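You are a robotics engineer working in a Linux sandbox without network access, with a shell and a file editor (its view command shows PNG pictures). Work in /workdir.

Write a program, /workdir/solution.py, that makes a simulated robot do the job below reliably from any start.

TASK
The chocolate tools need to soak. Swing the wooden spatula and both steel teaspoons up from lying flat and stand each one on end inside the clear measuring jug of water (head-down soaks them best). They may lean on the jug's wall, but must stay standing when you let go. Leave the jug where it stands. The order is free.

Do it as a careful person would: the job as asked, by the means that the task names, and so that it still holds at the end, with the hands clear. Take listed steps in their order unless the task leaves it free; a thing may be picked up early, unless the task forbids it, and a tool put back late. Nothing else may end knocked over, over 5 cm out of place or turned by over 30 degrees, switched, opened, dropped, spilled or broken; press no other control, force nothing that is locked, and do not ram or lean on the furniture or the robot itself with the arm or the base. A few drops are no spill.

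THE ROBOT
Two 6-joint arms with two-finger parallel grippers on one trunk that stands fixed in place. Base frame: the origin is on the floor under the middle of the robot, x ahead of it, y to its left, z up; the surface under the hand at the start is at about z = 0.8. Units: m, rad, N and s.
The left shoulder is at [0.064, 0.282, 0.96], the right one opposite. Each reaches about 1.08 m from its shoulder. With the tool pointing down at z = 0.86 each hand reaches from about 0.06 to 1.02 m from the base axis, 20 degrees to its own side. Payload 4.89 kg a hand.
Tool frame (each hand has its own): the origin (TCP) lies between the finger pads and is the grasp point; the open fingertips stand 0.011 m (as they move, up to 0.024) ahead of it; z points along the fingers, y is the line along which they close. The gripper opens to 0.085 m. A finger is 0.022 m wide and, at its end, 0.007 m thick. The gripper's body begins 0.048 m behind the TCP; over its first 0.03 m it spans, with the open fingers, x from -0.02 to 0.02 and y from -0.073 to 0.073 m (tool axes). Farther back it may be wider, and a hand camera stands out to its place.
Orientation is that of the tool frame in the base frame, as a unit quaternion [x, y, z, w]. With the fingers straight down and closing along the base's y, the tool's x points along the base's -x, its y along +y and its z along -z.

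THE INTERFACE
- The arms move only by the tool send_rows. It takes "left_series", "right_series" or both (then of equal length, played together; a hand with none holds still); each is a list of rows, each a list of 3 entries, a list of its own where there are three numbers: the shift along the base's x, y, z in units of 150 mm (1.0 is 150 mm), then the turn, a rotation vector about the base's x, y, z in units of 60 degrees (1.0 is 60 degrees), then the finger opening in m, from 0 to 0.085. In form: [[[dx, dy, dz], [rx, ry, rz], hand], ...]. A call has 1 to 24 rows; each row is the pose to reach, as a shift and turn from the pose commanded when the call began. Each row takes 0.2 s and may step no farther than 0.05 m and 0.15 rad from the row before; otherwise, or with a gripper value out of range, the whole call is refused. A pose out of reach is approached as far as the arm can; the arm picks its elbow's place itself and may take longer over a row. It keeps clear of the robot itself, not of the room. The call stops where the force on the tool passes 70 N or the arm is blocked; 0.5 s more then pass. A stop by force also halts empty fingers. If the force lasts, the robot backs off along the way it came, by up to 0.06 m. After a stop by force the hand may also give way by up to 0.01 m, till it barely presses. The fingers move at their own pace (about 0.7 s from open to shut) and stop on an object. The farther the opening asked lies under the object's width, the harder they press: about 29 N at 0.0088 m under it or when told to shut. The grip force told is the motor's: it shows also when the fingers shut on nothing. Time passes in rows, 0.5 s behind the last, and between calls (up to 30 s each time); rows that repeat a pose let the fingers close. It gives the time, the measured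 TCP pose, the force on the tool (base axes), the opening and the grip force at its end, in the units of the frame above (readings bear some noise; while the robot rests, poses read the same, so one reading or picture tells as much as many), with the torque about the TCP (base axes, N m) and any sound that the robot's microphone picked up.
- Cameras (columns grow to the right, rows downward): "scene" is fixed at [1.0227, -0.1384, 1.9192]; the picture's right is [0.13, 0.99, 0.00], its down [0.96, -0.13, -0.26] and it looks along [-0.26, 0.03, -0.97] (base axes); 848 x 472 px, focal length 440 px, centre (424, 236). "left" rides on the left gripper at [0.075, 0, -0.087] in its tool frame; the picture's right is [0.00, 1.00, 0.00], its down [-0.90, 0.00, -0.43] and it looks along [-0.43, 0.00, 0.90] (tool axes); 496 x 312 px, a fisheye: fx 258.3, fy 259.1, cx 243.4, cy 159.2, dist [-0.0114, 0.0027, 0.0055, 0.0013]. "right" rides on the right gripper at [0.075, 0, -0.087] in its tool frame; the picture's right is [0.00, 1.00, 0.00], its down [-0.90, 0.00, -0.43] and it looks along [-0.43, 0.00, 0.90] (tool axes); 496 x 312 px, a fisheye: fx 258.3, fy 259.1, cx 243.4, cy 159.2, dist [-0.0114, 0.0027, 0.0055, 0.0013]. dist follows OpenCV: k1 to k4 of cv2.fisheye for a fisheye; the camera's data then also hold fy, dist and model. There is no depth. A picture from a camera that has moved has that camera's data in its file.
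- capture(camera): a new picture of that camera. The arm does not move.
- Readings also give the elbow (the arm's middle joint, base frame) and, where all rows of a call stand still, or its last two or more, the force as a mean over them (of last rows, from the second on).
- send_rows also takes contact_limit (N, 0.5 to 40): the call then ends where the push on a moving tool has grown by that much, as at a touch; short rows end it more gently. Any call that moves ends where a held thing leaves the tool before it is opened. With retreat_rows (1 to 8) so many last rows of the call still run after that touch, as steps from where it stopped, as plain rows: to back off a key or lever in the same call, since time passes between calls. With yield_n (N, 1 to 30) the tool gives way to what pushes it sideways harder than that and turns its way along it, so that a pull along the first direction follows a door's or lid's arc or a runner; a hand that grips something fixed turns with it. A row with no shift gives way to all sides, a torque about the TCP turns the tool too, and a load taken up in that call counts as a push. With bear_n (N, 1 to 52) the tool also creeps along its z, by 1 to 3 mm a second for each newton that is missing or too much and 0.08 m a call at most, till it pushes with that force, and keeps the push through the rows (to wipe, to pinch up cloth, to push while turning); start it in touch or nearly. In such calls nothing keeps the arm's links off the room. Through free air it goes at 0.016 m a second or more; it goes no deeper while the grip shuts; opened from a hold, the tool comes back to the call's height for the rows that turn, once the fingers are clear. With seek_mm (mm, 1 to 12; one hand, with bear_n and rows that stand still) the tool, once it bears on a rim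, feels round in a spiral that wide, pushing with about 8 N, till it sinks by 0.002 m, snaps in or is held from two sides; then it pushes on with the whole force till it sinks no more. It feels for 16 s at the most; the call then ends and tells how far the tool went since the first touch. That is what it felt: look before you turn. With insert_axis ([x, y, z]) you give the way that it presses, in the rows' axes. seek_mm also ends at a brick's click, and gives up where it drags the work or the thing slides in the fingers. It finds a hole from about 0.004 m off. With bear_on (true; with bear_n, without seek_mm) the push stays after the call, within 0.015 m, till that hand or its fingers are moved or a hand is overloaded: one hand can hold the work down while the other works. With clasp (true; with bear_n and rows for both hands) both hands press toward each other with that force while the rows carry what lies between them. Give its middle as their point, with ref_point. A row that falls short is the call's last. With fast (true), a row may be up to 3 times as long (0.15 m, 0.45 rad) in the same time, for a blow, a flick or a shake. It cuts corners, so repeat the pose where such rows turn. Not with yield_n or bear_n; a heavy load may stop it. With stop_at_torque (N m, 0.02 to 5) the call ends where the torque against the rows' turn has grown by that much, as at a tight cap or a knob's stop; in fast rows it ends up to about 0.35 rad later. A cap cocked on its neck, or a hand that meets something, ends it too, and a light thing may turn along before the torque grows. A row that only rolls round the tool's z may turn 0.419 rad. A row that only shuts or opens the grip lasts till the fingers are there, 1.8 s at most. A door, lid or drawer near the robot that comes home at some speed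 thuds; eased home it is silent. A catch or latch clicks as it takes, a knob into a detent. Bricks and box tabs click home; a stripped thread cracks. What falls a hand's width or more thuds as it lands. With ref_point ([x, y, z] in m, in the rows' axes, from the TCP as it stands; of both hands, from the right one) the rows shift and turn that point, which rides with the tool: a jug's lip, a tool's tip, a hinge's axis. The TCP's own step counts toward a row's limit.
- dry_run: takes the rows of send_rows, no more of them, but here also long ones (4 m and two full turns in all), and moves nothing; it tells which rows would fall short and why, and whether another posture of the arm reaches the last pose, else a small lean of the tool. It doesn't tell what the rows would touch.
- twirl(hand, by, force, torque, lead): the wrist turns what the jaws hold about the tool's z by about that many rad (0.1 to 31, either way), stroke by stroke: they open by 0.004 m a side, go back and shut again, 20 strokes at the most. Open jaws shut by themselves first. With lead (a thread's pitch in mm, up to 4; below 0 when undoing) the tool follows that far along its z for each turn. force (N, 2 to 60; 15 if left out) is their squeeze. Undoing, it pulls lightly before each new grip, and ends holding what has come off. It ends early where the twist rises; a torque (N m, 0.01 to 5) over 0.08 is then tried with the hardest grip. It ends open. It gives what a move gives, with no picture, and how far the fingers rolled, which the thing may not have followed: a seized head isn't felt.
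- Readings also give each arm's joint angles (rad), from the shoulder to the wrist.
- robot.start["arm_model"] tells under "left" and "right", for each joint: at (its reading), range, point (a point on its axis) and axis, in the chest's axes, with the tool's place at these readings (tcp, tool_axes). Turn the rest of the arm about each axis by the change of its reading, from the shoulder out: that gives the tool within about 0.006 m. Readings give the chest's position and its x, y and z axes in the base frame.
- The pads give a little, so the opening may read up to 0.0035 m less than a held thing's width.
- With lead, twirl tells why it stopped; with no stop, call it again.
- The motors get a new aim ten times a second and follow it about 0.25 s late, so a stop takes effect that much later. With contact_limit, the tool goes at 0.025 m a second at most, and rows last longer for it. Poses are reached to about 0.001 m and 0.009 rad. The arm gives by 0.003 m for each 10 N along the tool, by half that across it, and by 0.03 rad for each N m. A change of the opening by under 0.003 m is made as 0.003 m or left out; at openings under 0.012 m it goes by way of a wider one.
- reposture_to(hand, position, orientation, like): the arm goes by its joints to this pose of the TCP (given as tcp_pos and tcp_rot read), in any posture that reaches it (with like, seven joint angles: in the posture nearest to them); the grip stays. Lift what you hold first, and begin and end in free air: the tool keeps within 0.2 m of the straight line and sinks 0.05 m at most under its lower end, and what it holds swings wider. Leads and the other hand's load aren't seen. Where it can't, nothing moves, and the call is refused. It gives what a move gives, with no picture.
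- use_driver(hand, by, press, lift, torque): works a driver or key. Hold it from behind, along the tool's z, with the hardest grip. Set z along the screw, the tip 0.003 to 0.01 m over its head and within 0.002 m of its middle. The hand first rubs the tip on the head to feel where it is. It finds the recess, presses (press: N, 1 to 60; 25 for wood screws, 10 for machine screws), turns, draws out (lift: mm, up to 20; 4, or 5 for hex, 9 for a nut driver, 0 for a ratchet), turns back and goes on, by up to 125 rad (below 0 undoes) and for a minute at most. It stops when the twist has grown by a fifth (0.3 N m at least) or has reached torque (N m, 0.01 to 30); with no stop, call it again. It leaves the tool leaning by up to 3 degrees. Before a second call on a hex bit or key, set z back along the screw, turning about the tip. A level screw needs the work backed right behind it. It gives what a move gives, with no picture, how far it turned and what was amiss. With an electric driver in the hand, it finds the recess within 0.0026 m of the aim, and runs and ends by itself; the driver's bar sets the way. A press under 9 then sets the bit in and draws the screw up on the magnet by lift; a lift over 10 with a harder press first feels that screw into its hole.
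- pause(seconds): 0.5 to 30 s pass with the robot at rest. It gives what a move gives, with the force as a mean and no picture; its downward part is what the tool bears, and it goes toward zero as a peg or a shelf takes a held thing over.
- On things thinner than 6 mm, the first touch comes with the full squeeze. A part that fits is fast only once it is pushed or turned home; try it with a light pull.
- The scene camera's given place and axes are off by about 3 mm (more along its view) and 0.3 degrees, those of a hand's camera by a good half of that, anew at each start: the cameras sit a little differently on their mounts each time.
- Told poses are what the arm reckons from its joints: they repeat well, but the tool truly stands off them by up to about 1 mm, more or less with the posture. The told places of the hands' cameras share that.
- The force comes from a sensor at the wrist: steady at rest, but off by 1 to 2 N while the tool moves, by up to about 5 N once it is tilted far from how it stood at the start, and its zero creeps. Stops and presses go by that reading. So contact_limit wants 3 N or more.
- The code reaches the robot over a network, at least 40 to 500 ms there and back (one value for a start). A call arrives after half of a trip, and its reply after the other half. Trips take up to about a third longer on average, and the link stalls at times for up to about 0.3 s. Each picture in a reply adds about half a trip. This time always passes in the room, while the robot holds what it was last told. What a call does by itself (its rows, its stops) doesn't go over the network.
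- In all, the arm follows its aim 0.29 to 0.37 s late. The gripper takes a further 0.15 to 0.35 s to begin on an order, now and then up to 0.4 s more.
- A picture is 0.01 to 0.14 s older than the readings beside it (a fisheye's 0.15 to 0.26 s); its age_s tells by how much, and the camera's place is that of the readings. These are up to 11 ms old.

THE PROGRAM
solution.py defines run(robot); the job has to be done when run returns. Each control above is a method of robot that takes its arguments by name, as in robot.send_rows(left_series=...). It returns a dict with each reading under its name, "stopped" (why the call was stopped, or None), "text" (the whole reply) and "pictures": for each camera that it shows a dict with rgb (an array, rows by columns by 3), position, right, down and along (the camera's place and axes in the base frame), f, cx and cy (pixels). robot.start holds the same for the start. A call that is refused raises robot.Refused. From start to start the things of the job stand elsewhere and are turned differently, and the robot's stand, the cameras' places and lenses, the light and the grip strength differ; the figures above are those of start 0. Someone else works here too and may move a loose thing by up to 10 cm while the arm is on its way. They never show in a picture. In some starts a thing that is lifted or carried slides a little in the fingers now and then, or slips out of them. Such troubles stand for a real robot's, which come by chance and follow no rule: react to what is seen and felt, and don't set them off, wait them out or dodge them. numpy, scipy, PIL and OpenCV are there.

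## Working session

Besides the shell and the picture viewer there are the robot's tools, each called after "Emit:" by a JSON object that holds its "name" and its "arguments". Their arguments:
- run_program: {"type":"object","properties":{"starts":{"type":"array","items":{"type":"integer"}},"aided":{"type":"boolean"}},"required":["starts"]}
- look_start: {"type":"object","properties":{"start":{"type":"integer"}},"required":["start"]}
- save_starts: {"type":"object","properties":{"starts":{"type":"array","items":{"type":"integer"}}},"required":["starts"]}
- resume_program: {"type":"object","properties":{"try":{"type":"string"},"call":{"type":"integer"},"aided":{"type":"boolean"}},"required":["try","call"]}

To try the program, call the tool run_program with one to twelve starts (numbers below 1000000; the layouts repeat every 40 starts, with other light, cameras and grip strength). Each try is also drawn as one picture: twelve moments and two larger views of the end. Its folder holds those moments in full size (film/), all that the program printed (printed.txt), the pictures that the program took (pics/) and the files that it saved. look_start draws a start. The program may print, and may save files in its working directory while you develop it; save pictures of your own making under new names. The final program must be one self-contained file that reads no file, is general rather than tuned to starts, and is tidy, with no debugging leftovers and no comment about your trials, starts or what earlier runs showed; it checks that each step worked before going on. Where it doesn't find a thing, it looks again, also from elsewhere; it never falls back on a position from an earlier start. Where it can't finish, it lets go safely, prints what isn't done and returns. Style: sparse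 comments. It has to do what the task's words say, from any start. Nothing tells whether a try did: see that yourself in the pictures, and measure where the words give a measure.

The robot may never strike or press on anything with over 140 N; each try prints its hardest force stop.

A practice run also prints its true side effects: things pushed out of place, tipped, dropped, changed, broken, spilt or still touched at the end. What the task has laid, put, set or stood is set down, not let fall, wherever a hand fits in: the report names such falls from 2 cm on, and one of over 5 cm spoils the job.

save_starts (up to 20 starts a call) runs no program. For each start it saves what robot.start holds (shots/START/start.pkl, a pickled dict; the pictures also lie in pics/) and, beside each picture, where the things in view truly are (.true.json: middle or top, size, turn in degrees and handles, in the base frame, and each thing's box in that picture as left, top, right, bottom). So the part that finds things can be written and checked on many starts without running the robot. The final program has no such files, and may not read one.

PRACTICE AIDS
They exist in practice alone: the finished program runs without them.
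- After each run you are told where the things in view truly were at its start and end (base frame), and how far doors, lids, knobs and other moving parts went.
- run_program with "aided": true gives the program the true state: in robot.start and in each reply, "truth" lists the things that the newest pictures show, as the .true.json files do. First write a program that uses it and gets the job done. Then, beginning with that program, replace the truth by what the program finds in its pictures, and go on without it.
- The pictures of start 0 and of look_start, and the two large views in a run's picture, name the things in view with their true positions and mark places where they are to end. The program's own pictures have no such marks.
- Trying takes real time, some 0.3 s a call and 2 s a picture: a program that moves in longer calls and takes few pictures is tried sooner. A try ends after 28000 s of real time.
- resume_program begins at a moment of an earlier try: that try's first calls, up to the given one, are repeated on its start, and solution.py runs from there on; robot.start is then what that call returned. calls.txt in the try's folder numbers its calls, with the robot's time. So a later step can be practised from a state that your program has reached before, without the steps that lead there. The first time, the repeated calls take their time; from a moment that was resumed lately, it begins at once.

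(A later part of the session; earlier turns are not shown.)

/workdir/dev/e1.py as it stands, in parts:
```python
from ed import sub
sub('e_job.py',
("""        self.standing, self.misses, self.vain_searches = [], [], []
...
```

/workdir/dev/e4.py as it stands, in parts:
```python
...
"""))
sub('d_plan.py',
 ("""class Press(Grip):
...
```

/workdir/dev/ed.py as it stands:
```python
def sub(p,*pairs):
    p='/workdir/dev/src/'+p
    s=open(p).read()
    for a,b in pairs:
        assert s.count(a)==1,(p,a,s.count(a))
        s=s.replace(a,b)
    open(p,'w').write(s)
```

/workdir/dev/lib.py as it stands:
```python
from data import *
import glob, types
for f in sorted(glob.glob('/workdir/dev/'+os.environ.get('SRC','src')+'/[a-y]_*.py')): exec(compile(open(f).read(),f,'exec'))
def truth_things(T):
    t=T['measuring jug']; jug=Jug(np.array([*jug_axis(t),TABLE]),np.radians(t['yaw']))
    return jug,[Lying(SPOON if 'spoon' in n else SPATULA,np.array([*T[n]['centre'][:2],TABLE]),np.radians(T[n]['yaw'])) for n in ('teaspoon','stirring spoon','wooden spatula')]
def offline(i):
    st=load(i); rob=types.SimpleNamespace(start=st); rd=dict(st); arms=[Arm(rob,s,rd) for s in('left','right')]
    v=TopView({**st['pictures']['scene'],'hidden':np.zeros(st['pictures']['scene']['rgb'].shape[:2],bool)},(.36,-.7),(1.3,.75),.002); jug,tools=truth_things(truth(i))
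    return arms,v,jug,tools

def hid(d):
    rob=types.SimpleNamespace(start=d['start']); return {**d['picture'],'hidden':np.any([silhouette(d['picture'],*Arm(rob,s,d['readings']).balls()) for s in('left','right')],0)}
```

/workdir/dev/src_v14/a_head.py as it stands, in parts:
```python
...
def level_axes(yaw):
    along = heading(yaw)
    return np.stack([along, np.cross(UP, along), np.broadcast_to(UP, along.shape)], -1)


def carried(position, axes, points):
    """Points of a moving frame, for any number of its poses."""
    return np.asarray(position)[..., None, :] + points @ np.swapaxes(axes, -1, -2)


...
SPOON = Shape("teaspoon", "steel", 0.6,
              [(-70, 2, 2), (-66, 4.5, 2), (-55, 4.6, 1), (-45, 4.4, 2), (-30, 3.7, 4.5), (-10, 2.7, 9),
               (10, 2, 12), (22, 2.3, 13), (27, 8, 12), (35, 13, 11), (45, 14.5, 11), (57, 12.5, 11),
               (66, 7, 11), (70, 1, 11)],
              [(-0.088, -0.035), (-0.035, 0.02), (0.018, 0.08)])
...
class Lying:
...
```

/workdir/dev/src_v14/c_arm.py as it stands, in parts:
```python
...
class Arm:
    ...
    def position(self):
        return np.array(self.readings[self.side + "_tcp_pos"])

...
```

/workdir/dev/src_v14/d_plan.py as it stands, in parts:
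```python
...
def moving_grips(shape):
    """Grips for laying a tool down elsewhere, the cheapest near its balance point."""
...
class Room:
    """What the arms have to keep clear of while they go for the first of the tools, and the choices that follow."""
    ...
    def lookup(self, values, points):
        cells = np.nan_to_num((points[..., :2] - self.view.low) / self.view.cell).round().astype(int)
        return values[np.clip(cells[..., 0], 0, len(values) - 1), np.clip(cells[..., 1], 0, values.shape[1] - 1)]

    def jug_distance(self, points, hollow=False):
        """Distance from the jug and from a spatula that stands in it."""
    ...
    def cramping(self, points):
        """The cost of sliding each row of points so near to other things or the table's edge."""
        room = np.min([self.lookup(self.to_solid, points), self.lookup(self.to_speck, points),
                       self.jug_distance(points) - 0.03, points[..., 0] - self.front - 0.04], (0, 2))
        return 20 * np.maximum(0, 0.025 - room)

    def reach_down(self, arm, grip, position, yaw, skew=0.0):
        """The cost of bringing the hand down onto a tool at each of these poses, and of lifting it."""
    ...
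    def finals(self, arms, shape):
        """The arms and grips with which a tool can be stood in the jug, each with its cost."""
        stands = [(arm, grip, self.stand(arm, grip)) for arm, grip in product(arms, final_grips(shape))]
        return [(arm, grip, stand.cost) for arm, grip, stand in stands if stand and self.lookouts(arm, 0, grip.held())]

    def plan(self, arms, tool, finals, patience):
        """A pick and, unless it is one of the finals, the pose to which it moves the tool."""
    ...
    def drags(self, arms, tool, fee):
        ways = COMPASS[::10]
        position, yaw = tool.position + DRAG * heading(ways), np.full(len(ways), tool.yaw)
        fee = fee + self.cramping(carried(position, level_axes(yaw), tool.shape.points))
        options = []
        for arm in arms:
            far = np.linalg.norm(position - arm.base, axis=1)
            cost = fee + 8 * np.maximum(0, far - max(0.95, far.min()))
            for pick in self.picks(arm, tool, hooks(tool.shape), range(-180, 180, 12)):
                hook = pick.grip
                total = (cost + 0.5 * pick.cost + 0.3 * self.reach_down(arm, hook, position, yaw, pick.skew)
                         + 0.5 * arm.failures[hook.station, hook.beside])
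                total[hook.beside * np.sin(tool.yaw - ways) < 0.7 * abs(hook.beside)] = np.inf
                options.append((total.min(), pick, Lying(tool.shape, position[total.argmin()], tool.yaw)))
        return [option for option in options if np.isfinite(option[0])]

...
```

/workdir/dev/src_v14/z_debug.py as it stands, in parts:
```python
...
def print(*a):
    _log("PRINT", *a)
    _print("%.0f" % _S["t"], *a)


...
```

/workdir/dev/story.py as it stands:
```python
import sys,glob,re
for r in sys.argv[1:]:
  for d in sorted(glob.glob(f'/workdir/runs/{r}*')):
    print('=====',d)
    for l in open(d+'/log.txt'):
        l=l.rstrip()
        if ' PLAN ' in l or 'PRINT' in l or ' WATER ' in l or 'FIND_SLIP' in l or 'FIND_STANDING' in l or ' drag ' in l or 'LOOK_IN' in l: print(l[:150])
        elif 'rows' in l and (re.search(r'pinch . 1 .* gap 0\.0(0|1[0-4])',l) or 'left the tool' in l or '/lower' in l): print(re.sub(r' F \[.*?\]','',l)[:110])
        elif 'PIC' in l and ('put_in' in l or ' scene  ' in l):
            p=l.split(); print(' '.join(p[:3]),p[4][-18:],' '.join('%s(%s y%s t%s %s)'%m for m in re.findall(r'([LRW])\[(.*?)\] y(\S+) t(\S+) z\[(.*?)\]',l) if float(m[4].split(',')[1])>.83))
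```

Emit:
{"name": "run_program", "arguments": {"starts": [1085,1090,179,283,330,77], "aided": true}}

```text
start 1085: the program ran to its end; ended at 556 s after 311 calls; force stops 0; side effects: none; picture: runs/052_start1085/film.png
truly, at the start (base frame, m): stirring spoon middle [0.979, 0.176, 0.807], turned -165.0 degrees; measuring jug middle [0.816, -0.284, 0.872], turned -74.0 degrees; teaspoon middle [0.964, -0.135, 0.807], turned 165.0 degrees; wooden spatula middle [0.679, 0.247, 0.806], turned 93.0 degrees
truly, at the end (base frame, m): stirring spoon middle [0.805, -0.305, 0.872], turned 76.0 degrees; measuring jug middle [0.816, -0.284, 0.872], turned -74.0 degrees; teaspoon middle [0.846, -0.274, 0.872], turned -175.0 degrees; wooden spatula middle [0.774, -0.234, 0.951], turned -33.0 degrees
556 The spatula and both teaspoons stand in the jug.

start 1090: the program ran to its end; ended at 379 s after 241 calls; force stops 0; side effects: none; picture: runs/052_start1090/film.png
truly, at the start (base frame, m): stirring spoon middle [1.024, 0.247, 0.807], turned -19.0 degrees; measuring jug middle [0.826, -0.117, 0.872], turned 79.0 degrees; teaspoon middle [1.042, -0.11, 0.807], turned -58.0 degrees; wooden spatula middle [0.759, 0.153, 0.806], turned 22.0 degrees
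truly, at the end (base frame, m): stirring spoon middle [0.857, -0.121, 0.872], turned -173.0 degrees; measuring jug middle [0.826, -0.117, 0.872], turned 79.0 degrees; teaspoon middle [0.811, -0.098, 0.872], turned -66.0 degrees; wooden spatula middle [0.782, -0.163, 0.951], turned 40.0 degrees
379 The spatula and both teaspoons stand in the jug.

start 179: the program ran to its end; ended at 484 s after 243 calls; force stops 0; side effects: none; picture: runs/052_start179/film.png
truly, at the start (base frame, m): stirring spoon middle [0.883, 0.166, 0.807], turned 175.0 degrees; measuring jug middle [0.731, -0.095, 0.872], turned -124.0 degrees; teaspoon middle [1.052, -0.113, 0.807], turned 176.0 degrees; wooden spatula middle [0.731, 0.353, 0.806], turned 1.0 degrees
truly, at the end (base frame, m): stirring spoon middle [0.737, -0.118, 0.872], turned 87.0 degrees; measuring jug middle [0.731, -0.095, 0.872], turned -124.0 degrees; teaspoon middle [0.771, -0.068, 0.872], turned -160.0 degrees; wooden spatula middle [0.694, -0.058, 0.951], turned -31.0 degrees
truly, parts that move: ink pad lid turns from 0 (shut) to 178 (open) degrees: 178 at the start, 178 to 178 on the way, 178 at the end
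252 Trying again: the left hand did not arrive (stopped in row 3 (left hand): the held thing left the tool; the commanded pose is now the measured one)
483 The spatula and both teaspoons stand in the jug.

start 283: the program ran to its end; ended at 577 s after 339 calls; force stops 0; side effects: none; picture: runs/052_start283/film.png
truly, at the start (base frame, m): stirring spoon middle [0.85, 0.317, 0.807], turned -54.0 degrees; measuring jug middle [0.746, -0.274, 0.872], turned 82.0 degrees; teaspoon middle [1.05, -0.157, 0.807], turned -33.0 degrees; wooden spatula middle [0.622, 0.422, 0.806], turned -86.0 degrees
truly, at the end (base frame, m): stirring spoon middle [0.728, -0.261, 0.871], turned -57.0 degrees; measuring jug middle [0.746, -0.274, 0.872], turned 82.0 degrees; teaspoon middle [0.777, -0.29, 0.871], turned -178.0 degrees; wooden spatula middle [0.712, -0.33, 0.95], turned 56.0 degrees
truly, parts that move: ink pad lid turns from 0 (shut) to 178 (open) degrees: 178 at the start, 178 to 178 on the way, 178 at the end
278 Trying again: missed the teaspoon
366 Trying again: the teaspoon has rolled in the fingers
577 The spatula and both teaspoons stand in the jug.

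start 330: the program ran to its end; ended at 548 s after 284 calls; force stops 0; side effects: none; picture: runs/052_start330/film.png
truly, at the start (base frame, m): stirring spoon middle [1.024, 0.247, 0.807], turned -19.0 degrees; measuring jug middle [0.826, -0.117, 0.872], turned 79.0 degrees; teaspoon middle [1.042, -0.11, 0.807], turned -58.0 degrees; wooden spatula middle [0.759, 0.153, 0.806], turned 22.0 degrees
truly, at the end (base frame, m): stirring spoon middle [0.814, -0.1, 0.871], turned -78.0 degrees; measuring jug middle [0.826, -0.117, 0.872], turned 79.0 degrees; teaspoon middle [0.853, -0.125, 0.871], turned -167.0 degrees; wooden spatula middle [0.785, -0.167, 0.95], turned 41.0 degrees
truly, parts that move: ink pad lid turns from 0 (shut) to 178 (open) degrees: 178 at the start, 178 to 178 on the way, 178 at the end
547 The spatula and both teaspoons stand in the jug.

start 77: the program ran to its end; ended at 327 s after 190 calls; force stops 0; side effects: none; picture: runs/052_start77/film.png
truly, at the start (base frame, m): stirring spoon middle [0.952, 0.225, 0.807], turned 16.0 degrees; measuring jug middle [0.676, -0.202, 0.872], turned 112.0 degrees; teaspoon middle [1.027, -0.071, 0.807], turned -10.0 degrees; wooden spatula middle [0.729, 0.369, 0.806], turned -102.0 degrees
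truly, at the end (base frame, m): stirring spoon middle [0.709, -0.238, 0.871], turned 129.0 degrees; measuring jug middle [0.676, -0.202, 0.872], turned 112.0 degrees; teaspoon middle [0.652, -0.235, 0.872], turned 22.0 degrees; wooden spatula middle [0.68, -0.164, 0.951], turned -91.0 degrees
truly, parts that move: ink pad lid turns from 0 (shut) to 178 (open) degrees: 178 at the start, 178 to 178 on the way, 178 at the end
326 The spatula and both teaspoons stand in the jug.
```

```bash
cd /workdir/dev; python t81.py | grep ^052; python story.py 052_start283 052_start1085| cut -c1-160 | grep -E "PLAN|PRINT|====="; grep -h " drag\|/drag" ../runs/052_start283/log.txt | cut -c1-150 | head -40
```

```text
052_start1085 0.046 0.000 15 -108 137 68 69 2 3.3 [-0.8, 1.2, 2.5]
052_start1085 0.046 0.000 15 -120 110 63 67 2 2.9 [-0.5, 2.2, 3.3]
052_start1085 0.046 0.000 15 -132 89 41 52 -2 4.1 [-0.1, -0.1, 0.6]
052_start1085 0.046 0.000 15 -132 111 65 69 3 2.9 [-0.5, 2.0, 4.1]
052_start1085 0.005 -0.024 56 -96 81 53 65 11 -0.4 [1.3, -0.1, 0.4]
052_start1090 0.046 0.000 56 96 61 52 53 0 3.5 [2.9, -0.5, 0.4]
052_start179 0.046 0.000 56 -108 59 56 55 -3 5.2 [1.2, 3.1, 2.4]
052_start283 0.046 0.000 56 84 91 33 51 -3 3.4 [0.7, 0.9, 5.5]
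052_start283 0.046 0.000 56 96 125 34 56 -11 4.4 [1.1, -0.3, 5.2]
052_start330 0.046 0.000 48 108 93 19 59 -8 4.8 [1.7, 1.6, -3.8]
052_start330 0.046 0.000 48 120 95 57 57 0 4.0 [3.2, 2.4, -0.1]
052_start77 0.046 0.000 48 48 106 59 58 1 4.3 [1.0, 1.2, 3.5]
===== /workdir/runs/052_start283
   9.1 PLAN [Hook(right u0.046 tilt56 rev0 skew84 c1.90) beside 0.000, teaspoon(1.026 -0.197 y-33 s1.00)] 8.8s
   9.1 PLAN [Hook(right u0.046 tilt56 rev0 skew84 c1.90) beside 0.000, teaspoon(1.026 -0.197 y-33 s1.00)] 8.8s
  59.0 PLAN [Hook(right u0.046 tilt56 rev0 skew96 c1.08) beside 0.000, teaspoon(0.990 -0.207 y-35 s1.00)] 3.8s
  59.0 PLAN [Hook(right u0.046 tilt56 rev0 skew96 c1.08) beside 0.000, teaspoon(0.990 -0.207 y-35 s1.00)] 7.5s
 112.1 PLAN [Grip(right u-0.012 tilt-25 rev1 skew10 c1.90), teaspoon(0.732 -0.040 y0 s1.00)] 7.6s
 131.8 PLAN [Grip(right u-0.030 tilt-25 rev1 skew10 c1.76), teaspoon(0.732 -0.040 y0 s1.00)] 6.5s
 173.4 PLAN [Grip(right u-0.033 tilt56 rev0 skew0 c0.00), None] 0.0s
 184.3 PLAN [Grip(right u-0.033 tilt51 rev0 skew0 c0.20), None] 0.0s
 247.0 PLAN [Grip(left u-0.003 tilt0 rev0 skew0 c0.04), teaspoon(0.732 0.280 y80 s1.00)] 1.9s
 277.7 PRINT Trying again: missed the teaspoon
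 286.7 PLAN [Grip(left u-0.003 tilt0 rev1 skew0 c0.04), teaspoon(0.697 0.200 y60 s1.00)] 2.5s
 336.4 PLAN [Grip(right u-0.033 tilt56 rev0 skew0 c0.00), None] 0.0s
 366.1 PRINT Trying again: the teaspoon has rolled in the fingers
 384.4 PLAN [Grip(right u-0.033 tilt56 rev0 skew0 c0.00), None] 0.0s
 460.9 PLAN [Grip(left u0.030 tilt0 rev0 skew0 c0.16), spatula(0.732 0.360 y80 s1.00)] 1.8s
 509.8 PLAN [Grip(right u-0.035 tilt50 rev0 skew0 c0.00), None] 0.0s
 577.1 PRINT The spatula and both teaspoons stand in the jug.
===== /workdir/runs/052_start1085
   9.8 PLAN [Hook(right u0.046 tilt15 rev0 skew-108 c0.16) beside 0.000, teaspoon(0.993 -0.182 y165 s1.00)] 10.2s
  55.9 PLAN [Hook(right u0.046 tilt15 rev0 skew-120 c0.30) beside 0.000, teaspoon(1.008 -0.245 y165 s1.00)] 3.1s
 103.5 PLAN [Hook(right u0.046 tilt15 rev0 skew-132 c0.49) beside 0.000, teaspoon(1.017 -0.208 y167 s1.00)] 3.2s
 151.4 PLAN [Hook(right u0.046 tilt15 rev0 skew-132 c0.52) beside 0.000, teaspoon(1.025 -0.268 y164 s1.00)] 3.6s
 199.3 PLAN [Hook(right u0.005 tilt56 rev0 skew-96 c1.46) beside -0.024, teaspoon(1.009 -0.325 y167 s1.00)] 3.9s
 245.7 PLAN [Grip(right u0.003 tilt-15 rev0 skew0 c1.20), teaspoon(0.786 -0.560 y20 s1.00)] 2.8s
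 299.1 PLAN [Grip(right u-0.033 tilt56 rev0 skew0 c0.00), None] 0.0s
 305.9 PLAN [Grip(right u-0.033 tilt51 rev0 skew0 c0.00), None] 0.0s
 371.8 PLAN [Grip(left u0.003 tilt-25 rev0 skew0 c0.17), teaspoon(0.786 0.120 y60 s1.00)] 1.3s
 420.8 PLAN [Grip(right u-0.033 tilt56 rev0 skew0 c0.00), None] 0.0s
 491.1 PLAN [Grip(left u-0.035 tilt50 rev0 skew10 c0.43), None] 0.1s
 556.0 PRINT The spatula and both teaspoons stand in the jug.
  35.2   rows take/drag r 1 [1.0321, -0.2496, 0.9224] gap 0.0 F [0.4, -0.4, 4.5]  
  35.2 NEAR take/drag hand 136 links 15
  36.8   rows take/drag r 3 [1.0802, -0.1962, 0.8981] gap 0.0 F [1.7, 0.1, 4.9]  
  36.8 NEAR take/drag hand 177 links 17
  40.0   rows take/drag r 11 [1.0801, -0.1965, 0.848] gap 0.0 F [0.5, -0.1, 4.3]  
  40.0 NEAR take/drag hand 180 links 20
  43.7   rows take/drag r 17 [1.0806, -0.1958, 0.8262] gap 0.0 F [0.7, 0.0, 5.0] TOUCH 
  44.7   rows take/drag r 1 [1.0806, -0.1957, 0.8262] gap 0.0 F [1.3, 0.1, 6.4]  
  44.7 NEAR take/drag hand 158 links 19
  48.3   rows take/drag r 13 [1.052, -0.2375, 0.8252] gap 0.0 F [0.7, 0.9, 5.5]  
  48.3 NEAR take/drag/rise hand 151 links 15
  50.5   rows take/drag/rise r 6 [1.0521, -0.2375, 0.9071] gap 0.0 F [1.6, 0.0, 4.2]  
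  88.4   rows take/drag r 1 [1.0246, -0.2871, 0.9224] gap 0.0 F [0.9, -0.7, 4.4]  
  90.0   rows take/drag r 3 [1.0676, -0.2291, 0.8987] gap 0.0 F [0.7, 0.0, 4.4]  
  93.1   rows take/drag r 11 [1.0678, -0.2294, 0.8472] gap 0.0 F [0.8, -0.3, 3.8]  
  96.7   rows take/drag r 17 [1.0677, -0.2298, 0.8272] gap 0.0 F [0.1, 1.1, 5.7] TOUCH 
  97.7   rows take/drag r 1 [1.0677, -0.2299, 0.8272] gap 0.0 F [0.7, 0.7, 6.8]  
  97.7 NEAR take/drag hand 130 links 21
 101.5   rows take/drag r 14 [1.015, -0.2482, 0.8257] gap 0.0 F [1.1, -0.3, 5.2]  
 101.5 NEAR take/drag/rise hand 122 links 20
 103.7   rows take/drag/rise r 6 [1.0148, -0.2479, 0.9077] gap 0.0 F [1.0, -0.8, 4.1]  
```

```bash
cd /workdir/dev; cp -r src src_v15; cat > e2.py <<'EOF'
from ed import sub
sub('d_plan.py',
("""        fee = fee + self.cramping(carried(position, level_axes(yaw), tool.shape.points))
""","""        then = [self.reach_down(arm, grip, position, yaw, skew)
                for arm, grip, skew in product(arms, moving_grips(tool.shape), (-0.6, 0, 0.6))]
        then = np.minimum(np.nanmin(then, 0), 4)
        fee = fee + 0.4 * (then - then.min()) + self.cramping(carried(position, level_axes(yaw), tool.shape.points))
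"""))
EOF
python e2.py; cat > t82.py <<'EOF'
from lib import *
import sys,time
rng=np.random.default_rng(1)
tot=[]
for i in range(40):
    arms,v,jug,tools=offline(i)
    for k in (0,1):
      for rep in range(3):
        d=rng.normal(size=2); d*=rng.uniform(.05,.1)/np.linalg.norm(d)*(rep>0); dy=rng.uniform(-.5,.5)*(rep>0)
        t=Lying(SPOON,tools[k].position+[*d,0],tools[k].yaw+dy)
        if min(np.linalg.norm((t.position-a.base)[:2]) for a in arms)<.88: continue
        others=[o for j,o in enumerate(tools) if j!=k]
        room=Room(v,jug,[],[tools[k],*others])
        if rep and (room.lookup(room.to_solid,t.points).min()<.01 or room.lookup(room.to_speck,t.points).min()<.005 or room.jug_distance(t.points).min()<.01): continue
        for a in arms: a.failures.clear()
        fin=room.finals(arms,SPOON); n=0; path=[t.position[:2].round(2).tolist()]; t0=time.time()
        while n<8:
            pick,spot=room.plan(arms,t,fin,.9)
            if pick is None or not isinstance(pick.grip,Hook): break
            pick.arm.failures[pick.grip.station,pick.grip.beside]+=1; t=spot; n+=1; path.append(t.position[:2].round(2).tolist())
        if n or pick is None:
            print(i,k,rep,n,'NONE' if pick is None else 'c%.2f'%pick.cost,path,'%.0fs'%(time.time()-t0),flush=True); tot.append(n)
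print(len(tot),sum(tot),np.bincount(tot))
EOF
export OMP_NUM_THREADS=1 OPENBLAS_NUM_THREADS=1; (SRC=src_v15 python t82.py > o82a.txt 2>&1 &) ; timeout 570 python t82.py > o82b.txt 2>&1; cat o82a.txt; echo; cat o82b.txt
```

```text
1 1 0 1 c1.37 [[1.08, 0.18], [1.03, 0.18]] 4s
3 0 0 1 c1.81 [[1.05, -0.16], [1.02, -0.2]] 5s
3 0 2 0 NONE [[1.11, -0.14]] 2s
5 0 0 2 c0.10 [[0.96, -0.14], [0.92, -0.11], [0.87, -0.11]] 10s
5 0 1 2 c0.98 [[1.02, -0.16], [1.02, -0.21], [0.98, -0.18]] 7s
5 1 1 1 c0.10 [[0.96, 0.1], [0.96, 0.15]] 5s
7 1 0 1 c0.21 [[0.93, 0.12], [0.91, 0.16]] 8s
10 0 0 1 c1.72 [[1.04, -0.11], [1.0, -0.14]] 5s
10 0 2 0 NONE [[1.12, -0.15]] 3s
16 1 0 1 c1.28 [[1.08, 0.1], [1.08, 0.15]] 4s
19 0 0 1 c0.83 [[1.05, -0.11], [1.01, -0.14]] 6s
20 1 0 1 c0.20 [[0.93, 0.16], [0.96, 0.2]] 8s
21 0 1 1 c0.90 [[1.07, -0.17], [1.02, -0.17]] 5s
23 0 2 1 c0.53 [[1.15, -0.21], [1.1, -0.21]] 6s
23 1 1 0 NONE [[1.14, 0.24]] 3s
26 1 2 0 NONE [[1.11, 0.13]] 2s
29 0 0 1 c1.36 [[1.07, -0.17], [1.02, -0.2]] 4s
29 1 0 1 c0.65 [[1.09, 0.17], [1.04, 0.17]] 5s
30 1 0 1 c1.12 [[1.09, 0.16], [1.04, 0.16]] 7s
32 0 0 1 c0.24 [[1.01, -0.07], [0.99, -0.11]] 5s
34 1 0 1 c0.24 [[1.01, 0.1], [0.99, 0.14]] 10s
36 0 2 1 c0.88 [[1.12, -0.28], [1.07, -0.28]] 7s
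37 0 0 1 c0.61 [[1.03, -0.07], [1.0, -0.11]] 6s
37 1 2 1 c0.14 [[0.95, 0.15], [0.95, 0.2]] 7s
24 22 [ 4 18  2]

1 1 0 1 c1.14 [[1.08, 0.18], [1.04, 0.2]] 4s
3 0 0 1 c1.81 [[1.05, -0.16], [1.02, -0.2]] 7s
3 0 2 0 NONE [[1.11, -0.14]] 3s
5 0 0 1 c0.35 [[0.96, -0.14], [0.91, -0.14]] 7s
5 0 1 2 c0.98 [[1.02, -0.16], [1.02, -0.21], [0.98, -0.18]] 8s
5 1 1 1 c0.10 [[0.96, 0.1], [0.96, 0.15]] 7s
7 1 0 1 c0.21 [[0.93, 0.12], [0.91, 0.16]] 12s
10 0 0 1 c1.98 [[1.04, -0.11], [0.99, -0.11]] 6s
10 0 2 0 NONE [[1.12, -0.15]] 2s
16 1 0 1 c0.47 [[1.08, 0.1], [1.06, 0.14]] 4s
19 0 0 1 c0.83 [[1.05, -0.11], [1.01, -0.14]] 7s
20 1 0 1 c0.20 [[0.93, 0.16], [0.96, 0.2]] 7s
21 0 1 1 c0.90 [[1.07, -0.17], [1.02, -0.17]] 5s
23 0 2 1 c0.53 [[1.15, -0.21], [1.1, -0.21]] 4s
23 1 1 0 NONE [[1.14, 0.24]] 2s
26 1 2 0 NONE [[1.11, 0.13]] 2s
29 0 0 1 c1.36 [[1.07, -0.17], [1.02, -0.2]] 7s
29 1 0 1 c0.65 [[1.09, 0.17], [1.04, 0.17]] 5s
30 1 0 1 c1.12 [[1.09, 0.16], [1.04, 0.16]] 5s
32 0 0 1 c0.24 [[1.01, -0.07], [0.99, -0.11]] 6s
34 1 0 1 c0.24 [[1.01, 0.1], [0.99, 0.14]] 7s
36 0 2 1 c0.88 [[1.12, -0.28], [1.07, -0.28]] 5s
37 0 0 1 c0.61 [[1.03, -0.07], [1.0, -0.11]] 7s
37 1 2 1 c0.14 [[0.95, 0.15], [0.95, 0.2]] 11s
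24 21 [ 4 19  1]
```

```bash
cd /workdir/dev; ls ../shots | tr '\n' ' ' | cut -c1-900; sed -e 's/for i in range(40)/for i in [int(s) for s in sorted(os.listdir("..\/shots"),key=int) if int(s)>=1000]/' -e 's/range(3)/range(1)/' t82.py > t83.py; export OMP_NUM_THREADS=1 OPENBLAS_NUM_THREADS=1; (SRC=src_v15 python t83.py > o82a.txt 2>&1 &) ; timeout 570 python t83.py > o82b.txt 2>&1; cat o82a.txt; echo; cat o82b.txt
```

```text
0 1 10 1000 1001 1002 1003 1004 1005 1006 1007 1008 1009 1010 1011 1012 1013 1014 1015 1016 1017 1018 1019 1020 1021 1022 1023 1024 1025 1026 1027 1028 1029 1030 1031 1032 1033 1034 1035 1036 1037 1038 1039 1040 1041 1042 1043 1044 1045 1046 1047 1048 1049 1050 1051 1052 1053 1054 1055 1056 1057 1058 1059 1060 1061 1062 1063 1064 1065 1066 1067 1068 1069 1070 1071 1072 1073 1074 1075 1076 1077 1078 1079 1080 1081 1082 1083 1084 1085 1086 1087 1088 1089 1090 1091 1092 1093 1094 1095 1096 1097 1098 1099 11 1100 1101 1102 1103 1104 1105 1106 1107 1108 1109 1110 1111 1112 1113 1114 1115 1116 1117 1126 12 120 121 122 123 124 125 126 127 128 129 13 130 131 132 133 134 135 136 137 138 139 14 15 16 17 18 19 2 20 200 201 202 203 204 205 206 207 208 209 21 210 211 212 213 214 215 216 217 218 219 22 220 221 222 223 224 225 226 227 228 229 23 24 25 26 260 261 262 263 264 265 266 267 268 269 27 28 29
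1001 1 0 1 c1.37 [[1.08, 0.18], [1.03, 0.18]] 6s
1003 0 0 1 c1.79 [[1.05, -0.16], [1.02, -0.2]] 9s
1005 0 0 1 c1.21 [[0.96, -0.14], [0.92, -0.11]] 7s
1007 1 0 1 c0.37 [[0.93, 0.12], [0.93, 0.17]] 11s
1010 0 0 1 c1.71 [[1.04, -0.11], [1.0, -0.14]] 6s
1016 1 0 2 c1.47 [[1.08, 0.1], [1.04, 0.07], [0.99, 0.07]] 7s
1019 0 0 1 c0.83 [[1.05, -0.11], [1.01, -0.14]] 7s
1029 0 0 1 c1.41 [[1.07, -0.17], [1.02, -0.2]] 7s
1030 1 0 1 c1.12 [[1.09, 0.16], [1.04, 0.16]] 6s
1034 1 0 1 c0.20 [[1.01, 0.1], [0.99, 0.14]] 6s
1037 0 0 1 c0.94 [[1.03, -0.07], [1.03, -0.12]] 10s
1041 1 0 1 c1.40 [[1.08, 0.18], [1.03, 0.18]] 4s
1043 0 0 1 c1.79 [[1.05, -0.16], [1.02, -0.2]] 5s
1045 0 0 2 c0.17 [[0.96, -0.14], [0.92, -0.11], [0.88, -0.09]] 10s
1047 1 0 1 c0.19 [[0.93, 0.12], [0.96, 0.16]] 8s
1050 0 0 1 c1.80 [[1.04, -0.11], [1.0, -0.14]] 5s
1056 1 0 1 c0.42 [[1.08, 0.1], [1.03, 0.1]] 6s
1059 0 0 1 c0.92 [[1.05, -0.11], [1.01, -0.14]] 5s
1069 0 0 1 c1.34 [[1.07, -0.17], [1.02, -0.2]] 4s
1070 1 0 1 c1.33 [[1.09, 0.16], [1.04, 0.16]] 5s
1072 0 0 1 c0.24 [[1.01, -0.07], [0.99, -0.11]] 5s
1077 0 0 1 c0.61 [[1.03, -0.07], [1.0, -0.11]] 6s
1081 1 0 1 c1.37 [[1.08, 0.18], [1.03, 0.18]] 4s
1083 0 0 1 c1.93 [[1.05, -0.16], [1.02, -0.2]] 6s
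1085 0 0 1 c1.35 [[0.96, -0.14], [0.92, -0.11]] 6s
1087 1 0 1 c0.24 [[0.93, 0.12], [0.93, 0.17]] 7s
1090 0 0 1 c1.71 [[1.04, -0.11], [1.0, -0.14]] 5s
1096 1 0 1 c0.48 [[1.08, 0.1], [1.06, 0.14]] 4s
1099 0 0 1 c0.92 [[1.05, -0.11], [1.01, -0.14]] 5s
1109 0 0 1 c1.34 [[1.07, -0.17], [1.02, -0.2]] 4s
1110 1 0 1 c1.31 [[1.09, 0.16], [1.04, 0.19]] 4s
1112 0 0 1 c0.24 [[1.01, -0.07], [0.99, -0.11]] 4s
1117 0 0 1 c0.61 [[1.03, -0.07], [1.0, -0.11]] 6s
33 35 [ 0 31  2]

1001 1 0 1 c1.37 [[1.08, 0.18], [1.03, 0.18]] 8s
1003 0 0 1 c1.79 [[1.05, -0.16], [1.02, -0.2]] 7s
1007 1 0 1 c0.37 [[0.93, 0.12], [0.93, 0.17]] 13s
1010 0 0 1 c1.98 [[1.04, -0.11], [0.99, -0.11]] 7s
1016 1 0 1 c0.38 [[1.08, 0.1], [1.04, 0.12]] 5s
1019 0 0 1 c0.83 [[1.05, -0.11], [1.01, -0.14]] 6s
1029 0 0 1 c1.41 [[1.07, -0.17], [1.02, -0.2]] 6s
1030 1 0 1 c1.12 [[1.09, 0.16], [1.04, 0.16]] 5s
1034 1 0 1 c0.20 [[1.01, 0.1], [0.99, 0.14]] 7s
1037 0 0 1 c0.94 [[1.03, -0.07], [1.03, -0.12]] 7s
1041 1 0 1 c1.40 [[1.08, 0.18], [1.03, 0.18]] 5s
1043 0 0 1 c1.79 [[1.05, -0.16], [1.02, -0.2]] 7s
1045 0 0 1 c0.34 [[0.96, -0.14], [0.91, -0.14]] 8s
1047 1 0 1 c0.07 [[0.93, 0.12], [0.89, 0.14]] 11s
1050 0 0 1 c1.99 [[1.04, -0.11], [0.99, -0.11]] 7s
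1056 1 0 1 c0.42 [[1.08, 0.1], [1.03, 0.1]] 6s
1059 0 0 1 c0.92 [[1.05, -0.11], [1.01, -0.14]] 5s
1069 0 0 1 c1.34 [[1.07, -0.17], [1.02, -0.2]] 4s
1070 1 0 1 c1.33 [[1.09, 0.16], [1.04, 0.16]] 5s
1072 0 0 1 c0.24 [[1.01, -0.07], [0.99, -0.11]] 5s
1077 0 0 1 c0.61 [[1.03, -0.07], [1.0, -0.11]] 8s
1081 1 0 1 c1.37 [[1.08, 0.18], [1.03, 0.18]] 5s
1083 0 0 1 c1.93 [[1.05, -0.16], [1.02, -0.2]] 9s
1085 0 0 1 c0.34 [[0.96, -0.14], [0.91, -0.14]] 8s
1087 1 0 1 c0.24 [[0.93, 0.12], [0.93, 0.17]] 8s
1090 0 0 1 c0.52 [[1.04, -0.11], [0.99, -0.11]] 3s
1096 1 0 1 c0.48 [[1.08, 0.1], [1.06, 0.14]] 4s
1099 0 0 1 c0.92 [[1.05, -0.11], [1.01, -0.14]] 5s
1109 0 0 1 c1.34 [[1.07, -0.17], [1.02, -0.2]] 4s
1110 1 0 1 c0.92 [[1.09, 0.16], [1.04, 0.16]] 4s
1112 0 0 1 c0.24 [[1.01, -0.07], [0.99, -0.11]] 5s
1117 0 0 1 c0.61 [[1.03, -0.07], [1.0, -0.11]] 6s
```

```bash
cd /workdir/dev; cat > e3.py <<'EOF'
from ed import sub
sub('d_plan.py',
("""        then = [self.reach_down(arm, grip, position, yaw, skew)
                for arm, grip, skew in product(arms, moving_grips(tool.shape), (-0.6, 0, 0.6))]
        then = np.minimum(np.nanmin(then, 0), 4)
        fee = fee + 0.4 * (then - then.min()) + self.cramping(carried(position, level_axes(yaw), tool.shape.points))
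""","""        fee = fee + self.cramping(carried(position, level_axes(yaw), tool.shape.points))
        next_pick = np.fmin.reduce([self.reach_down(arm, grip, position, yaw, skew) for arm, grip, skew
                                    in product(arms, moving_grips(tool.shape), (-0.6, 0, 0.6))], initial=4)
        fee += 0.25 * (next_pick - next_pick.min())
"""))
EOF
python e3.py; ./build.sh final; cd ..; awk 'length>120' solution.py; python -m pyflakes solution.py 2>&1 | head; grep -nE "truth|pickle|open\(" solution.py; grep -n "#" solution.py; cd dev; export OMP_NUM_THREADS=1 OPENBLAS_NUM_THREADS=1; sed -e 's/for i in range(40)/for i in (1085,1045,1090,1016,5)/' -e 's/range(3)/range(1)/' t82.py > t83.py; python t83.py
```

```text
1449 ../solution.py
python3.13: No module named pyflakes
153:# ---------------------------------------------------------------- seeing
318:        # Unlike a tray's rim, a teaspoon's neck has wood on both sides.
446:# ---------------------------------------------------------------- the arms
449:# Joint ranges that keep an arm off itself and the other arm, and away from singular postures.
653:# ---------------------------------------------------------------- planning
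692:            # Face down, a teaspoon fills a wider gap and needs more lean than its picture may show.
932:        # The spout, opposite the handle, gives a leaning tool no hold.
964:        # A flat blade wedges what it meets, and rides over the thin end of the handle.
1070:# ---------------------------------------------------------------- the job
1258:                # Pressing on the bowl keeps the fingertips from riding out of it.
1331:            # Bearing on the floor hard enough to feel it keeps rolling this teaspoon: stop just short.
1085 0 0 1 c1.51 [[0.96, -0.14], [0.99, -0.18]] 6s
1045 0 0 1 c0.34 [[0.96, -0.14], [0.91, -0.14]] 7s
1090 0 0 1 c0.52 [[1.04, -0.11], [0.99, -0.11]] 3s
1016 1 0 1 c0.38 [[1.08, 0.1], [1.04, 0.12]] 4s
5 0 0 1 c0.35 [[0.96, -0.14], [0.91, -0.14]] 6s
5 5 [0 5]
```

```bash
cd /workdir/dev; cat > e4.py <<'EOF'
from ed import sub
sub('d_plan.py',
("""        next_pick = np.fmin.reduce([self.reach_down(arm, grip, position, yaw, skew) for arm, grip, skew
                                    in product(arms, moving_grips(tool.shape), (-0.6, 0, 0.6))], initial=4)
""","""        next_pick = np.min([self.reach_down(arm, grip, position, yaw, skew) for arm, grip, skew
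                            in product(arms, moving_grips(tool.shape), (-0.6, 0, 0.6))], 0, initial=4)
"""))
sub('e_job.py',
("""            # Bearing on the floor hard enough to feel it keeps rolling this teaspoon: stop just short.
""","""            # A teaspoon that rolls easily would roll under the push it takes to feel the floor: stop just short.
"""))
EOF
python e4.py; rm -rf src_v16; cp -r src src_v16; ./build.sh final; awk 'length>120' ../solution.py; export OMP_NUM_THREADS=1 OPENBLAS_NUM_THREADS=1; python t83.py; md5sum ../solution.py
```

```text
1449 ../solution.py
1085 0 0 1 c1.51 [[0.96, -0.14], [0.99, -0.18]] 6s
1045 0 0 1 c0.34 [[0.96, -0.14], [0.91, -0.14]] 6s
1090 0 0 1 c0.52 [[1.04, -0.11], [0.99, -0.11]] 2s
1016 1 0 1 c0.38 [[1.08, 0.1], [1.04, 0.12]] 4s
5 0 0 1 c0.35 [[0.96, -0.14], [0.91, -0.14]] 6s
5 5 [0 5]
b70ae63c910408a1282cf48cd8f0a403  ../solution.py
```

Emit:
{"name": "run_program", "arguments": {"starts": [457,458,459,460,461,462,463,464,465,466,467,468]}}

```text
start 457: the program ran to its end; ended at 512 s after 331 calls; force stops 0; side effects: none; picture: runs/053_start457/film.png
truly, at the start (base frame, m): stirring spoon middle [1.032, 0.199, 0.807], turned 3.0 degrees; measuring jug middle [0.729, -0.281, 0.872], turned 88.0 degrees; teaspoon middle [0.96, -0.191, 0.807], turned -95.0 degrees; wooden spatula middle [0.741, 0.293, 0.806], turned -171.0 degrees
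truly, at the end (base frame, m): stirring spoon middle [0.713, -0.262, 0.872], turned -74.0 degrees; measuring jug middle [0.729, -0.281, 0.872], turned 88.0 degrees; teaspoon middle [0.764, -0.294, 0.872], turned 172.0 degrees; wooden spatula middle [0.696, -0.336, 0.951], turned 58.0 degrees
Trying again: the left hand did not arrive (stopped in row 3 (left hand): the held thing left the tool; the commanded pose is now the measured one)
Trying again: the teaspoon has rolled in the fingers
Trying again: the teaspoon has rolled in the fingers
Trying again: the right hand did not arrive (stopped in row 6 (right hand): the held thing left the tool; the commanded pose is now the measured one)
The spatula and both teaspoons stand in the jug.

start 458: the program ran to its end; ended at 440 s after 239 calls; force stops 0; side effects: none; picture: runs/053_start458/film.png
truly, at the start (base frame, m): stirring spoon middle [0.904, 0.18, 0.807], turned 14.0 degrees; measuring jug middle [0.642, -0.119, 0.872], turned 112.0 degrees; teaspoon middle [0.95, -0.096, 0.807], turned 21.0 degrees; wooden spatula middle [0.67, 0.165, 0.806], turned -107.0 degrees
truly, at the end (base frame, m): stirring spoon middle [0.635, -0.166, 0.872], turned 68.0 degrees; measuring jug middle [0.642, -0.119, 0.872], turned 112.0 degrees; teaspoon middle [0.683, -0.129, 0.872], turned 175.0 degrees; wooden spatula middle [0.613, -0.094, 0.951], turned -40.0 degrees
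Trying again: the left hand did not arrive (stopped in row 3 (left hand): the held thing left the tool; the commanded pose is now the measured one)
Trying again: the right hand did not arrive (stopped in row 3 (right hand): the held thing left the tool; the commanded pose is now the measured one)
The spatula and both teaspoons stand in the jug.

start 459: the program ran to its end; ended at 400 s after 248 calls; force stops 0; side effects: none; picture: runs/053_start459/film.png
truly, at the start (base frame, m): stirring spoon middle [0.883, 0.166, 0.807], turned 175.0 degrees; measuring jug middle [0.731, -0.095, 0.872], turned -124.0 degrees; teaspoon middle [1.052, -0.113, 0.807], turned 176.0 degrees; wooden spatula middle [0.731, 0.353, 0.806], turned 1.0 degrees
truly, at the end (base frame, m): stirring spoon middle [0.725, -0.114, 0.872], turned 65.0 degrees; measuring jug middle [0.731, -0.095, 0.872], turned -124.0 degrees; teaspoon middle [0.774, -0.08, 0.872], turned -163.0 degrees; wooden spatula middle [0.71, -0.04, 0.951], turned -62.0 degrees
Trying again: missed the teaspoon
The spatula and both teaspoons stand in the jug.

start 460: the program ran to its end; ended at 311 s after 190 calls; force stops 0; side effects: none; picture: runs/053_start460/film.png
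truly, at the start (base frame, m): stirring spoon middle [0.931, 0.16, 0.807], turned 175.0 degrees; measuring jug middle [0.652, 0.066, 0.872], turned 100.0 degrees; teaspoon middle [1.004, -0.151, 0.807], turned 40.0 degrees; wooden spatula middle [0.671, 0.376, 0.806], turned -50.0 degrees
truly, at the end (base frame, m): stirring spoon middle [0.688, 0.043, 0.872], turned 170.0 degrees; measuring jug middle [0.652, 0.066, 0.872], turned 100.0 degrees; teaspoon middle [0.645, 0.086, 0.872], turned -83.0 degrees; wooden spatula middle [0.616, 0.019, 0.951], turned 41.0 degrees
The spatula and both teaspoons stand in the jug.

start 461: the program ran to its end; ended at 310 s after 210 calls; force stops 0; side effects: none; picture: runs/053_start461/film.png
truly, at the start (base frame, m): stirring spoon middle [1.056, 0.218, 0.807], turned -69.0 degrees; measuring jug middle [0.642, -0.154, 0.872], turned -79.0 degrees; teaspoon middle [1.005, -0.117, 0.807], turned -84.0 degrees; wooden spatula middle [0.698, 0.162, 0.806], turned -8.0 degrees
truly, at the end (base frame, m): stirring spoon middle [0.63, -0.174, 0.872], turned 77.0 degrees; measuring jug middle [0.642, -0.154, 0.872], turned -79.0 degrees; teaspoon middle [0.673, -0.132, 0.872], turned -168.0 degrees; wooden spatula middle [0.599, -0.107, 0.951], turned -33.0 degrees
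truly, parts that move: ink pad lid turns from 0 (shut) to 178 (open) degrees: 178 at the start, 178 to 178 on the way, 178 at the end
The spatula and both teaspoons stand in the jug.

start 462: the program ran to its end; ended at 562 s after 345 calls; force stops 0; side effects: none; picture: runs/053_start462/film.png
truly, at the start (base frame, m): stirring spoon middle [0.909, 0.168, 0.807], turned -41.0 degrees; measuring jug middle [0.646, -0.323, 0.872], turned 142.0 degrees; teaspoon middle [0.987, -0.186, 0.807], turned 3.0 degrees; wooden spatula middle [0.676, 0.376, 0.806], turned 9.0 degrees
truly, at the end (base frame, m): stirring spoon middle [0.641, -0.364, 0.872], turned 35.0 degrees; measuring jug middle [0.646, -0.323, 0.872], turned 142.0 degrees; teaspoon middle [0.693, -0.328, 0.872], turned 169.0 degrees; wooden spatula middle [0.633, -0.287, 0.951], turned -56.0 degrees
truly, parts that move: ink pad lid turns from 0 (shut) to 178 (open) degrees: 178 at the start, 178 to 178 on the way, 178 at the end
Trying again: missed the teaspoon
Trying again: the teaspoon has rolled in the fingers
Trying again: the left hand did not arrive (stopped in row 6 (left hand): the held thing left the tool; the commanded pose is now the measured one)
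Trying again: the right hand did not arrive (stopped in row 3 (right hand): the held thing left the tool; the commanded pose is now the measured one)
Trying again: the teaspoon has rolled in the fingers
The spatula and both teaspoons stand in the jug.

start 463: the program ran to its end; ended at 317 s after 194 calls; force stops 0; side effects: none; picture: runs/053_start463/film.png
truly, at the start (base frame, m): stirring spoon middle [1.047, 0.197, 0.807], turned -148.0 degrees; measuring jug middle [0.698, -0.075, 0.872], turned -66.0 degrees; teaspoon middle [1.079, -0.197, 0.807], turned -166.0 degrees; wooden spatula middle [0.696, 0.284, 0.806], turned 78.0 degrees
truly, at the end (base frame, m): stirring spoon middle [0.686, -0.097, 0.872], turned 75.0 degrees; measuring jug middle [0.698, -0.075, 0.872], turned -66.0 degrees; teaspoon middle [0.726, -0.051, 0.872], turned -164.0 degrees; wooden spatula middle [0.647, -0.037, 0.951], turned -27.0 degrees
The spatula and both teaspoons stand in the jug.

start 464: the program ran to its end; ended at 325 s after 199 calls; force stops 0; side effects: none; picture: runs/053_start464/film.png
truly, at the start (base frame, m): stirring spoon middle [0.92, 0.181, 0.807], turned -34.0 degrees; measuring jug middle [0.752, -0.226, 0.872], turned -90.0 degrees; teaspoon middle [0.879, -0.102, 0.807], turned -128.0 degrees; wooden spatula middle [0.629, 0.295, 0.806], turned -75.0 degrees
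truly, at the end (base frame, m): stirring spoon middle [0.727, -0.185, 0.872], turned -52.0 degrees; measuring jug middle [0.752, -0.226, 0.872], turned -90.0 degrees; teaspoon middle [0.786, -0.204, 0.872], turned -177.0 degrees; wooden spatula middle [0.762, -0.261, 0.949], turned 99.0 degrees
The spatula and both teaspoons stand in the jug.

start 465: the program ran to its end; ended at 238 s after 164 calls; force stops 0; side effects: none; picture: runs/053_start465/film.png
truly, at the start (base frame, m): stirring spoon middle [0.886, 0.273, 0.807], turned 91.0 degrees; measuring jug middle [0.735, 0.01, 0.872], turned -178.0 degrees; teaspoon middle [0.844, -0.153, 0.807], turned 95.0 degrees; wooden spatula middle [0.68, 0.191, 0.806], turned 31.0 degrees
truly, at the end (base frame, m): stirring spoon middle [0.754, -0.025, 0.872], turned 84.0 degrees; measuring jug middle [0.735, 0.01, 0.872], turned -178.0 degrees; teaspoon middle [0.779, 0.031, 0.872], turned -140.0 degrees; wooden spatula middle [0.701, 0.027, 0.951], turned -16.0 degrees
The spatula and both teaspoons stand in the jug.

start 466: the program ran to its end; ended at 613 s after 327 calls; force stops 0; side effects: none; picture: runs/053_start466/film.png
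truly, at the start (base frame, m): stirring spoon middle [1.015, 0.107, 0.807], turned 70.0 degrees; measuring jug middle [0.635, -0.288, 0.872], turned 100.0 degrees; teaspoon middle [0.952, -0.284, 0.807], turned 174.0 degrees; wooden spatula middle [0.729, 0.275, 0.806], turned 67.0 degrees
truly, at the end (base frame, m): stirring spoon middle [0.673, -0.301, 0.872], turned -173.0 degrees; measuring jug middle [0.635, -0.288, 0.872], turned 100.0 degrees; teaspoon middle [0.619, -0.273, 0.872], turned -61.0 degrees; wooden spatula middle [0.615, -0.349, 0.951], turned 63.0 degrees
Trying again: the right hand did not arrive (stopped in row 3 (right hand): the held thing left the tool; the commanded pose is now the measured one)
Trying again: the right hand did not arrive (stopped in row 8 (right hand): the held thing left the tool; the commanded pose is now the measured one)
Trying again: the right hand did not arrive (stopped in row 3 (right hand): the held thing left the tool; the commanded pose is now the measured one)
The spatula and both teaspoons stand in the jug.

start 467: the program ran to its end; ended at 460 s after 262 calls; force stops 0; side effects: none; picture: runs/053_start467/film.png
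truly, at the start (base frame, m): stirring spoon middle [0.818, 0.217, 0.807], turned 113.0 degrees; measuring jug middle [0.765, -0.151, 0.872], turned 109.0 degrees; teaspoon middle [0.991, -0.177, 0.807], turned 100.0 degrees; wooden spatula middle [0.612, 0.399, 0.806], turned -120.0 degrees
truly, at the end (base frame, m): stirring spoon middle [0.8, -0.159, 0.871], turned -163.0 degrees; measuring jug middle [0.765, -0.151, 0.872], turned 109.0 degrees; teaspoon middle [0.746, -0.138, 0.872], turned -49.0 degrees; wooden spatula middle [0.754, -0.214, 0.951], turned 72.0 degrees
truly, parts that move: ink pad lid turns from 0 (shut) to 178 (open) degrees: 178 at the start, 178 to 178 on the way, 178 at the end
Trying again: missed the spatula
The spatula and both teaspoons stand in the jug.

start 468: the program ran to its end; ended at 953 s after 502 calls; force stops 0; side effects: none; picture: runs/053_start468/film.png
truly, at the start (base frame, m): stirring spoon middle [0.923, 0.16, 0.807], turned 113.0 degrees; measuring jug middle [0.719, -0.246, 0.872], turned 38.0 degrees; teaspoon middle [1.035, -0.136, 0.807], turned -153.0 degrees; wooden spatula middle [0.803, 0.211, 0.806], turned 87.0 degrees
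truly, at the end (base frame, m): stirring spoon middle [0.692, -0.224, 0.872], turned -46.0 degrees; measuring jug middle [0.719, -0.246, 0.872], turned 38.0 degrees; teaspoon middle [0.743, -0.257, 0.872], turned -177.0 degrees; wooden spatula middle [0.693, -0.305, 0.951], turned 73.0 degrees
truly, parts that move: ink pad lid turns from 0 (shut) to 178 (open) degrees: 178 at the start, 178 to 178 on the way, 178 at the end
Trying again: missed the teaspoon
Trying again: the right hand did not arrive (stopped in row 3 (right hand): the held thing left the tool; the commanded pose is now the measured one)
Trying again: the teaspoon has rolled in the fingers
Trying again: the teaspoon has rolled in the fingers
Trying again: the teaspoon has rolled in the fingers
Trying again: the left hand did not arrive (stopped in row 3 (left hand): the held thing left the tool; the commanded pose is now the measured one)
Trying again: the teaspoon has rolled in the fingers
Trying again: the teaspoon has rolled in the fingers
Trying again: the spatula has rolled in the fingers
Backing off: the right hand did not arrive (stopped in row 1 (right hand): the held thing left the tool; the commanded pose is now the measured one)
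The spatula and both teaspoons stand in the jug.
```

```bash
cd /workdir/dev; cat t63.py; python t63.py 053
```

```text
import glob,sys
from PIL import Image,ImageDraw
ims=[]
for d in sorted(glob.glob(f'/workdir/runs/{sys.argv[1]}*')):
    f=sorted(x for x in glob.glob(d+'/pics/*.png') if 'scene' not in x)[-1]
    im=Image.open(f).convert('RGB'); ImageDraw.Draw(im).text((4,4),d[14:],fill=(255,255,0)); ims.append(im)
W,H=ims[0].size; n=3; M=Image.new('RGB',(W*n,H*((len(ims)+n-1)//n)))
for i,im in enumerate(ims): M.paste(im,(i%n*W,i//n*H))
M.save('z.png')
```

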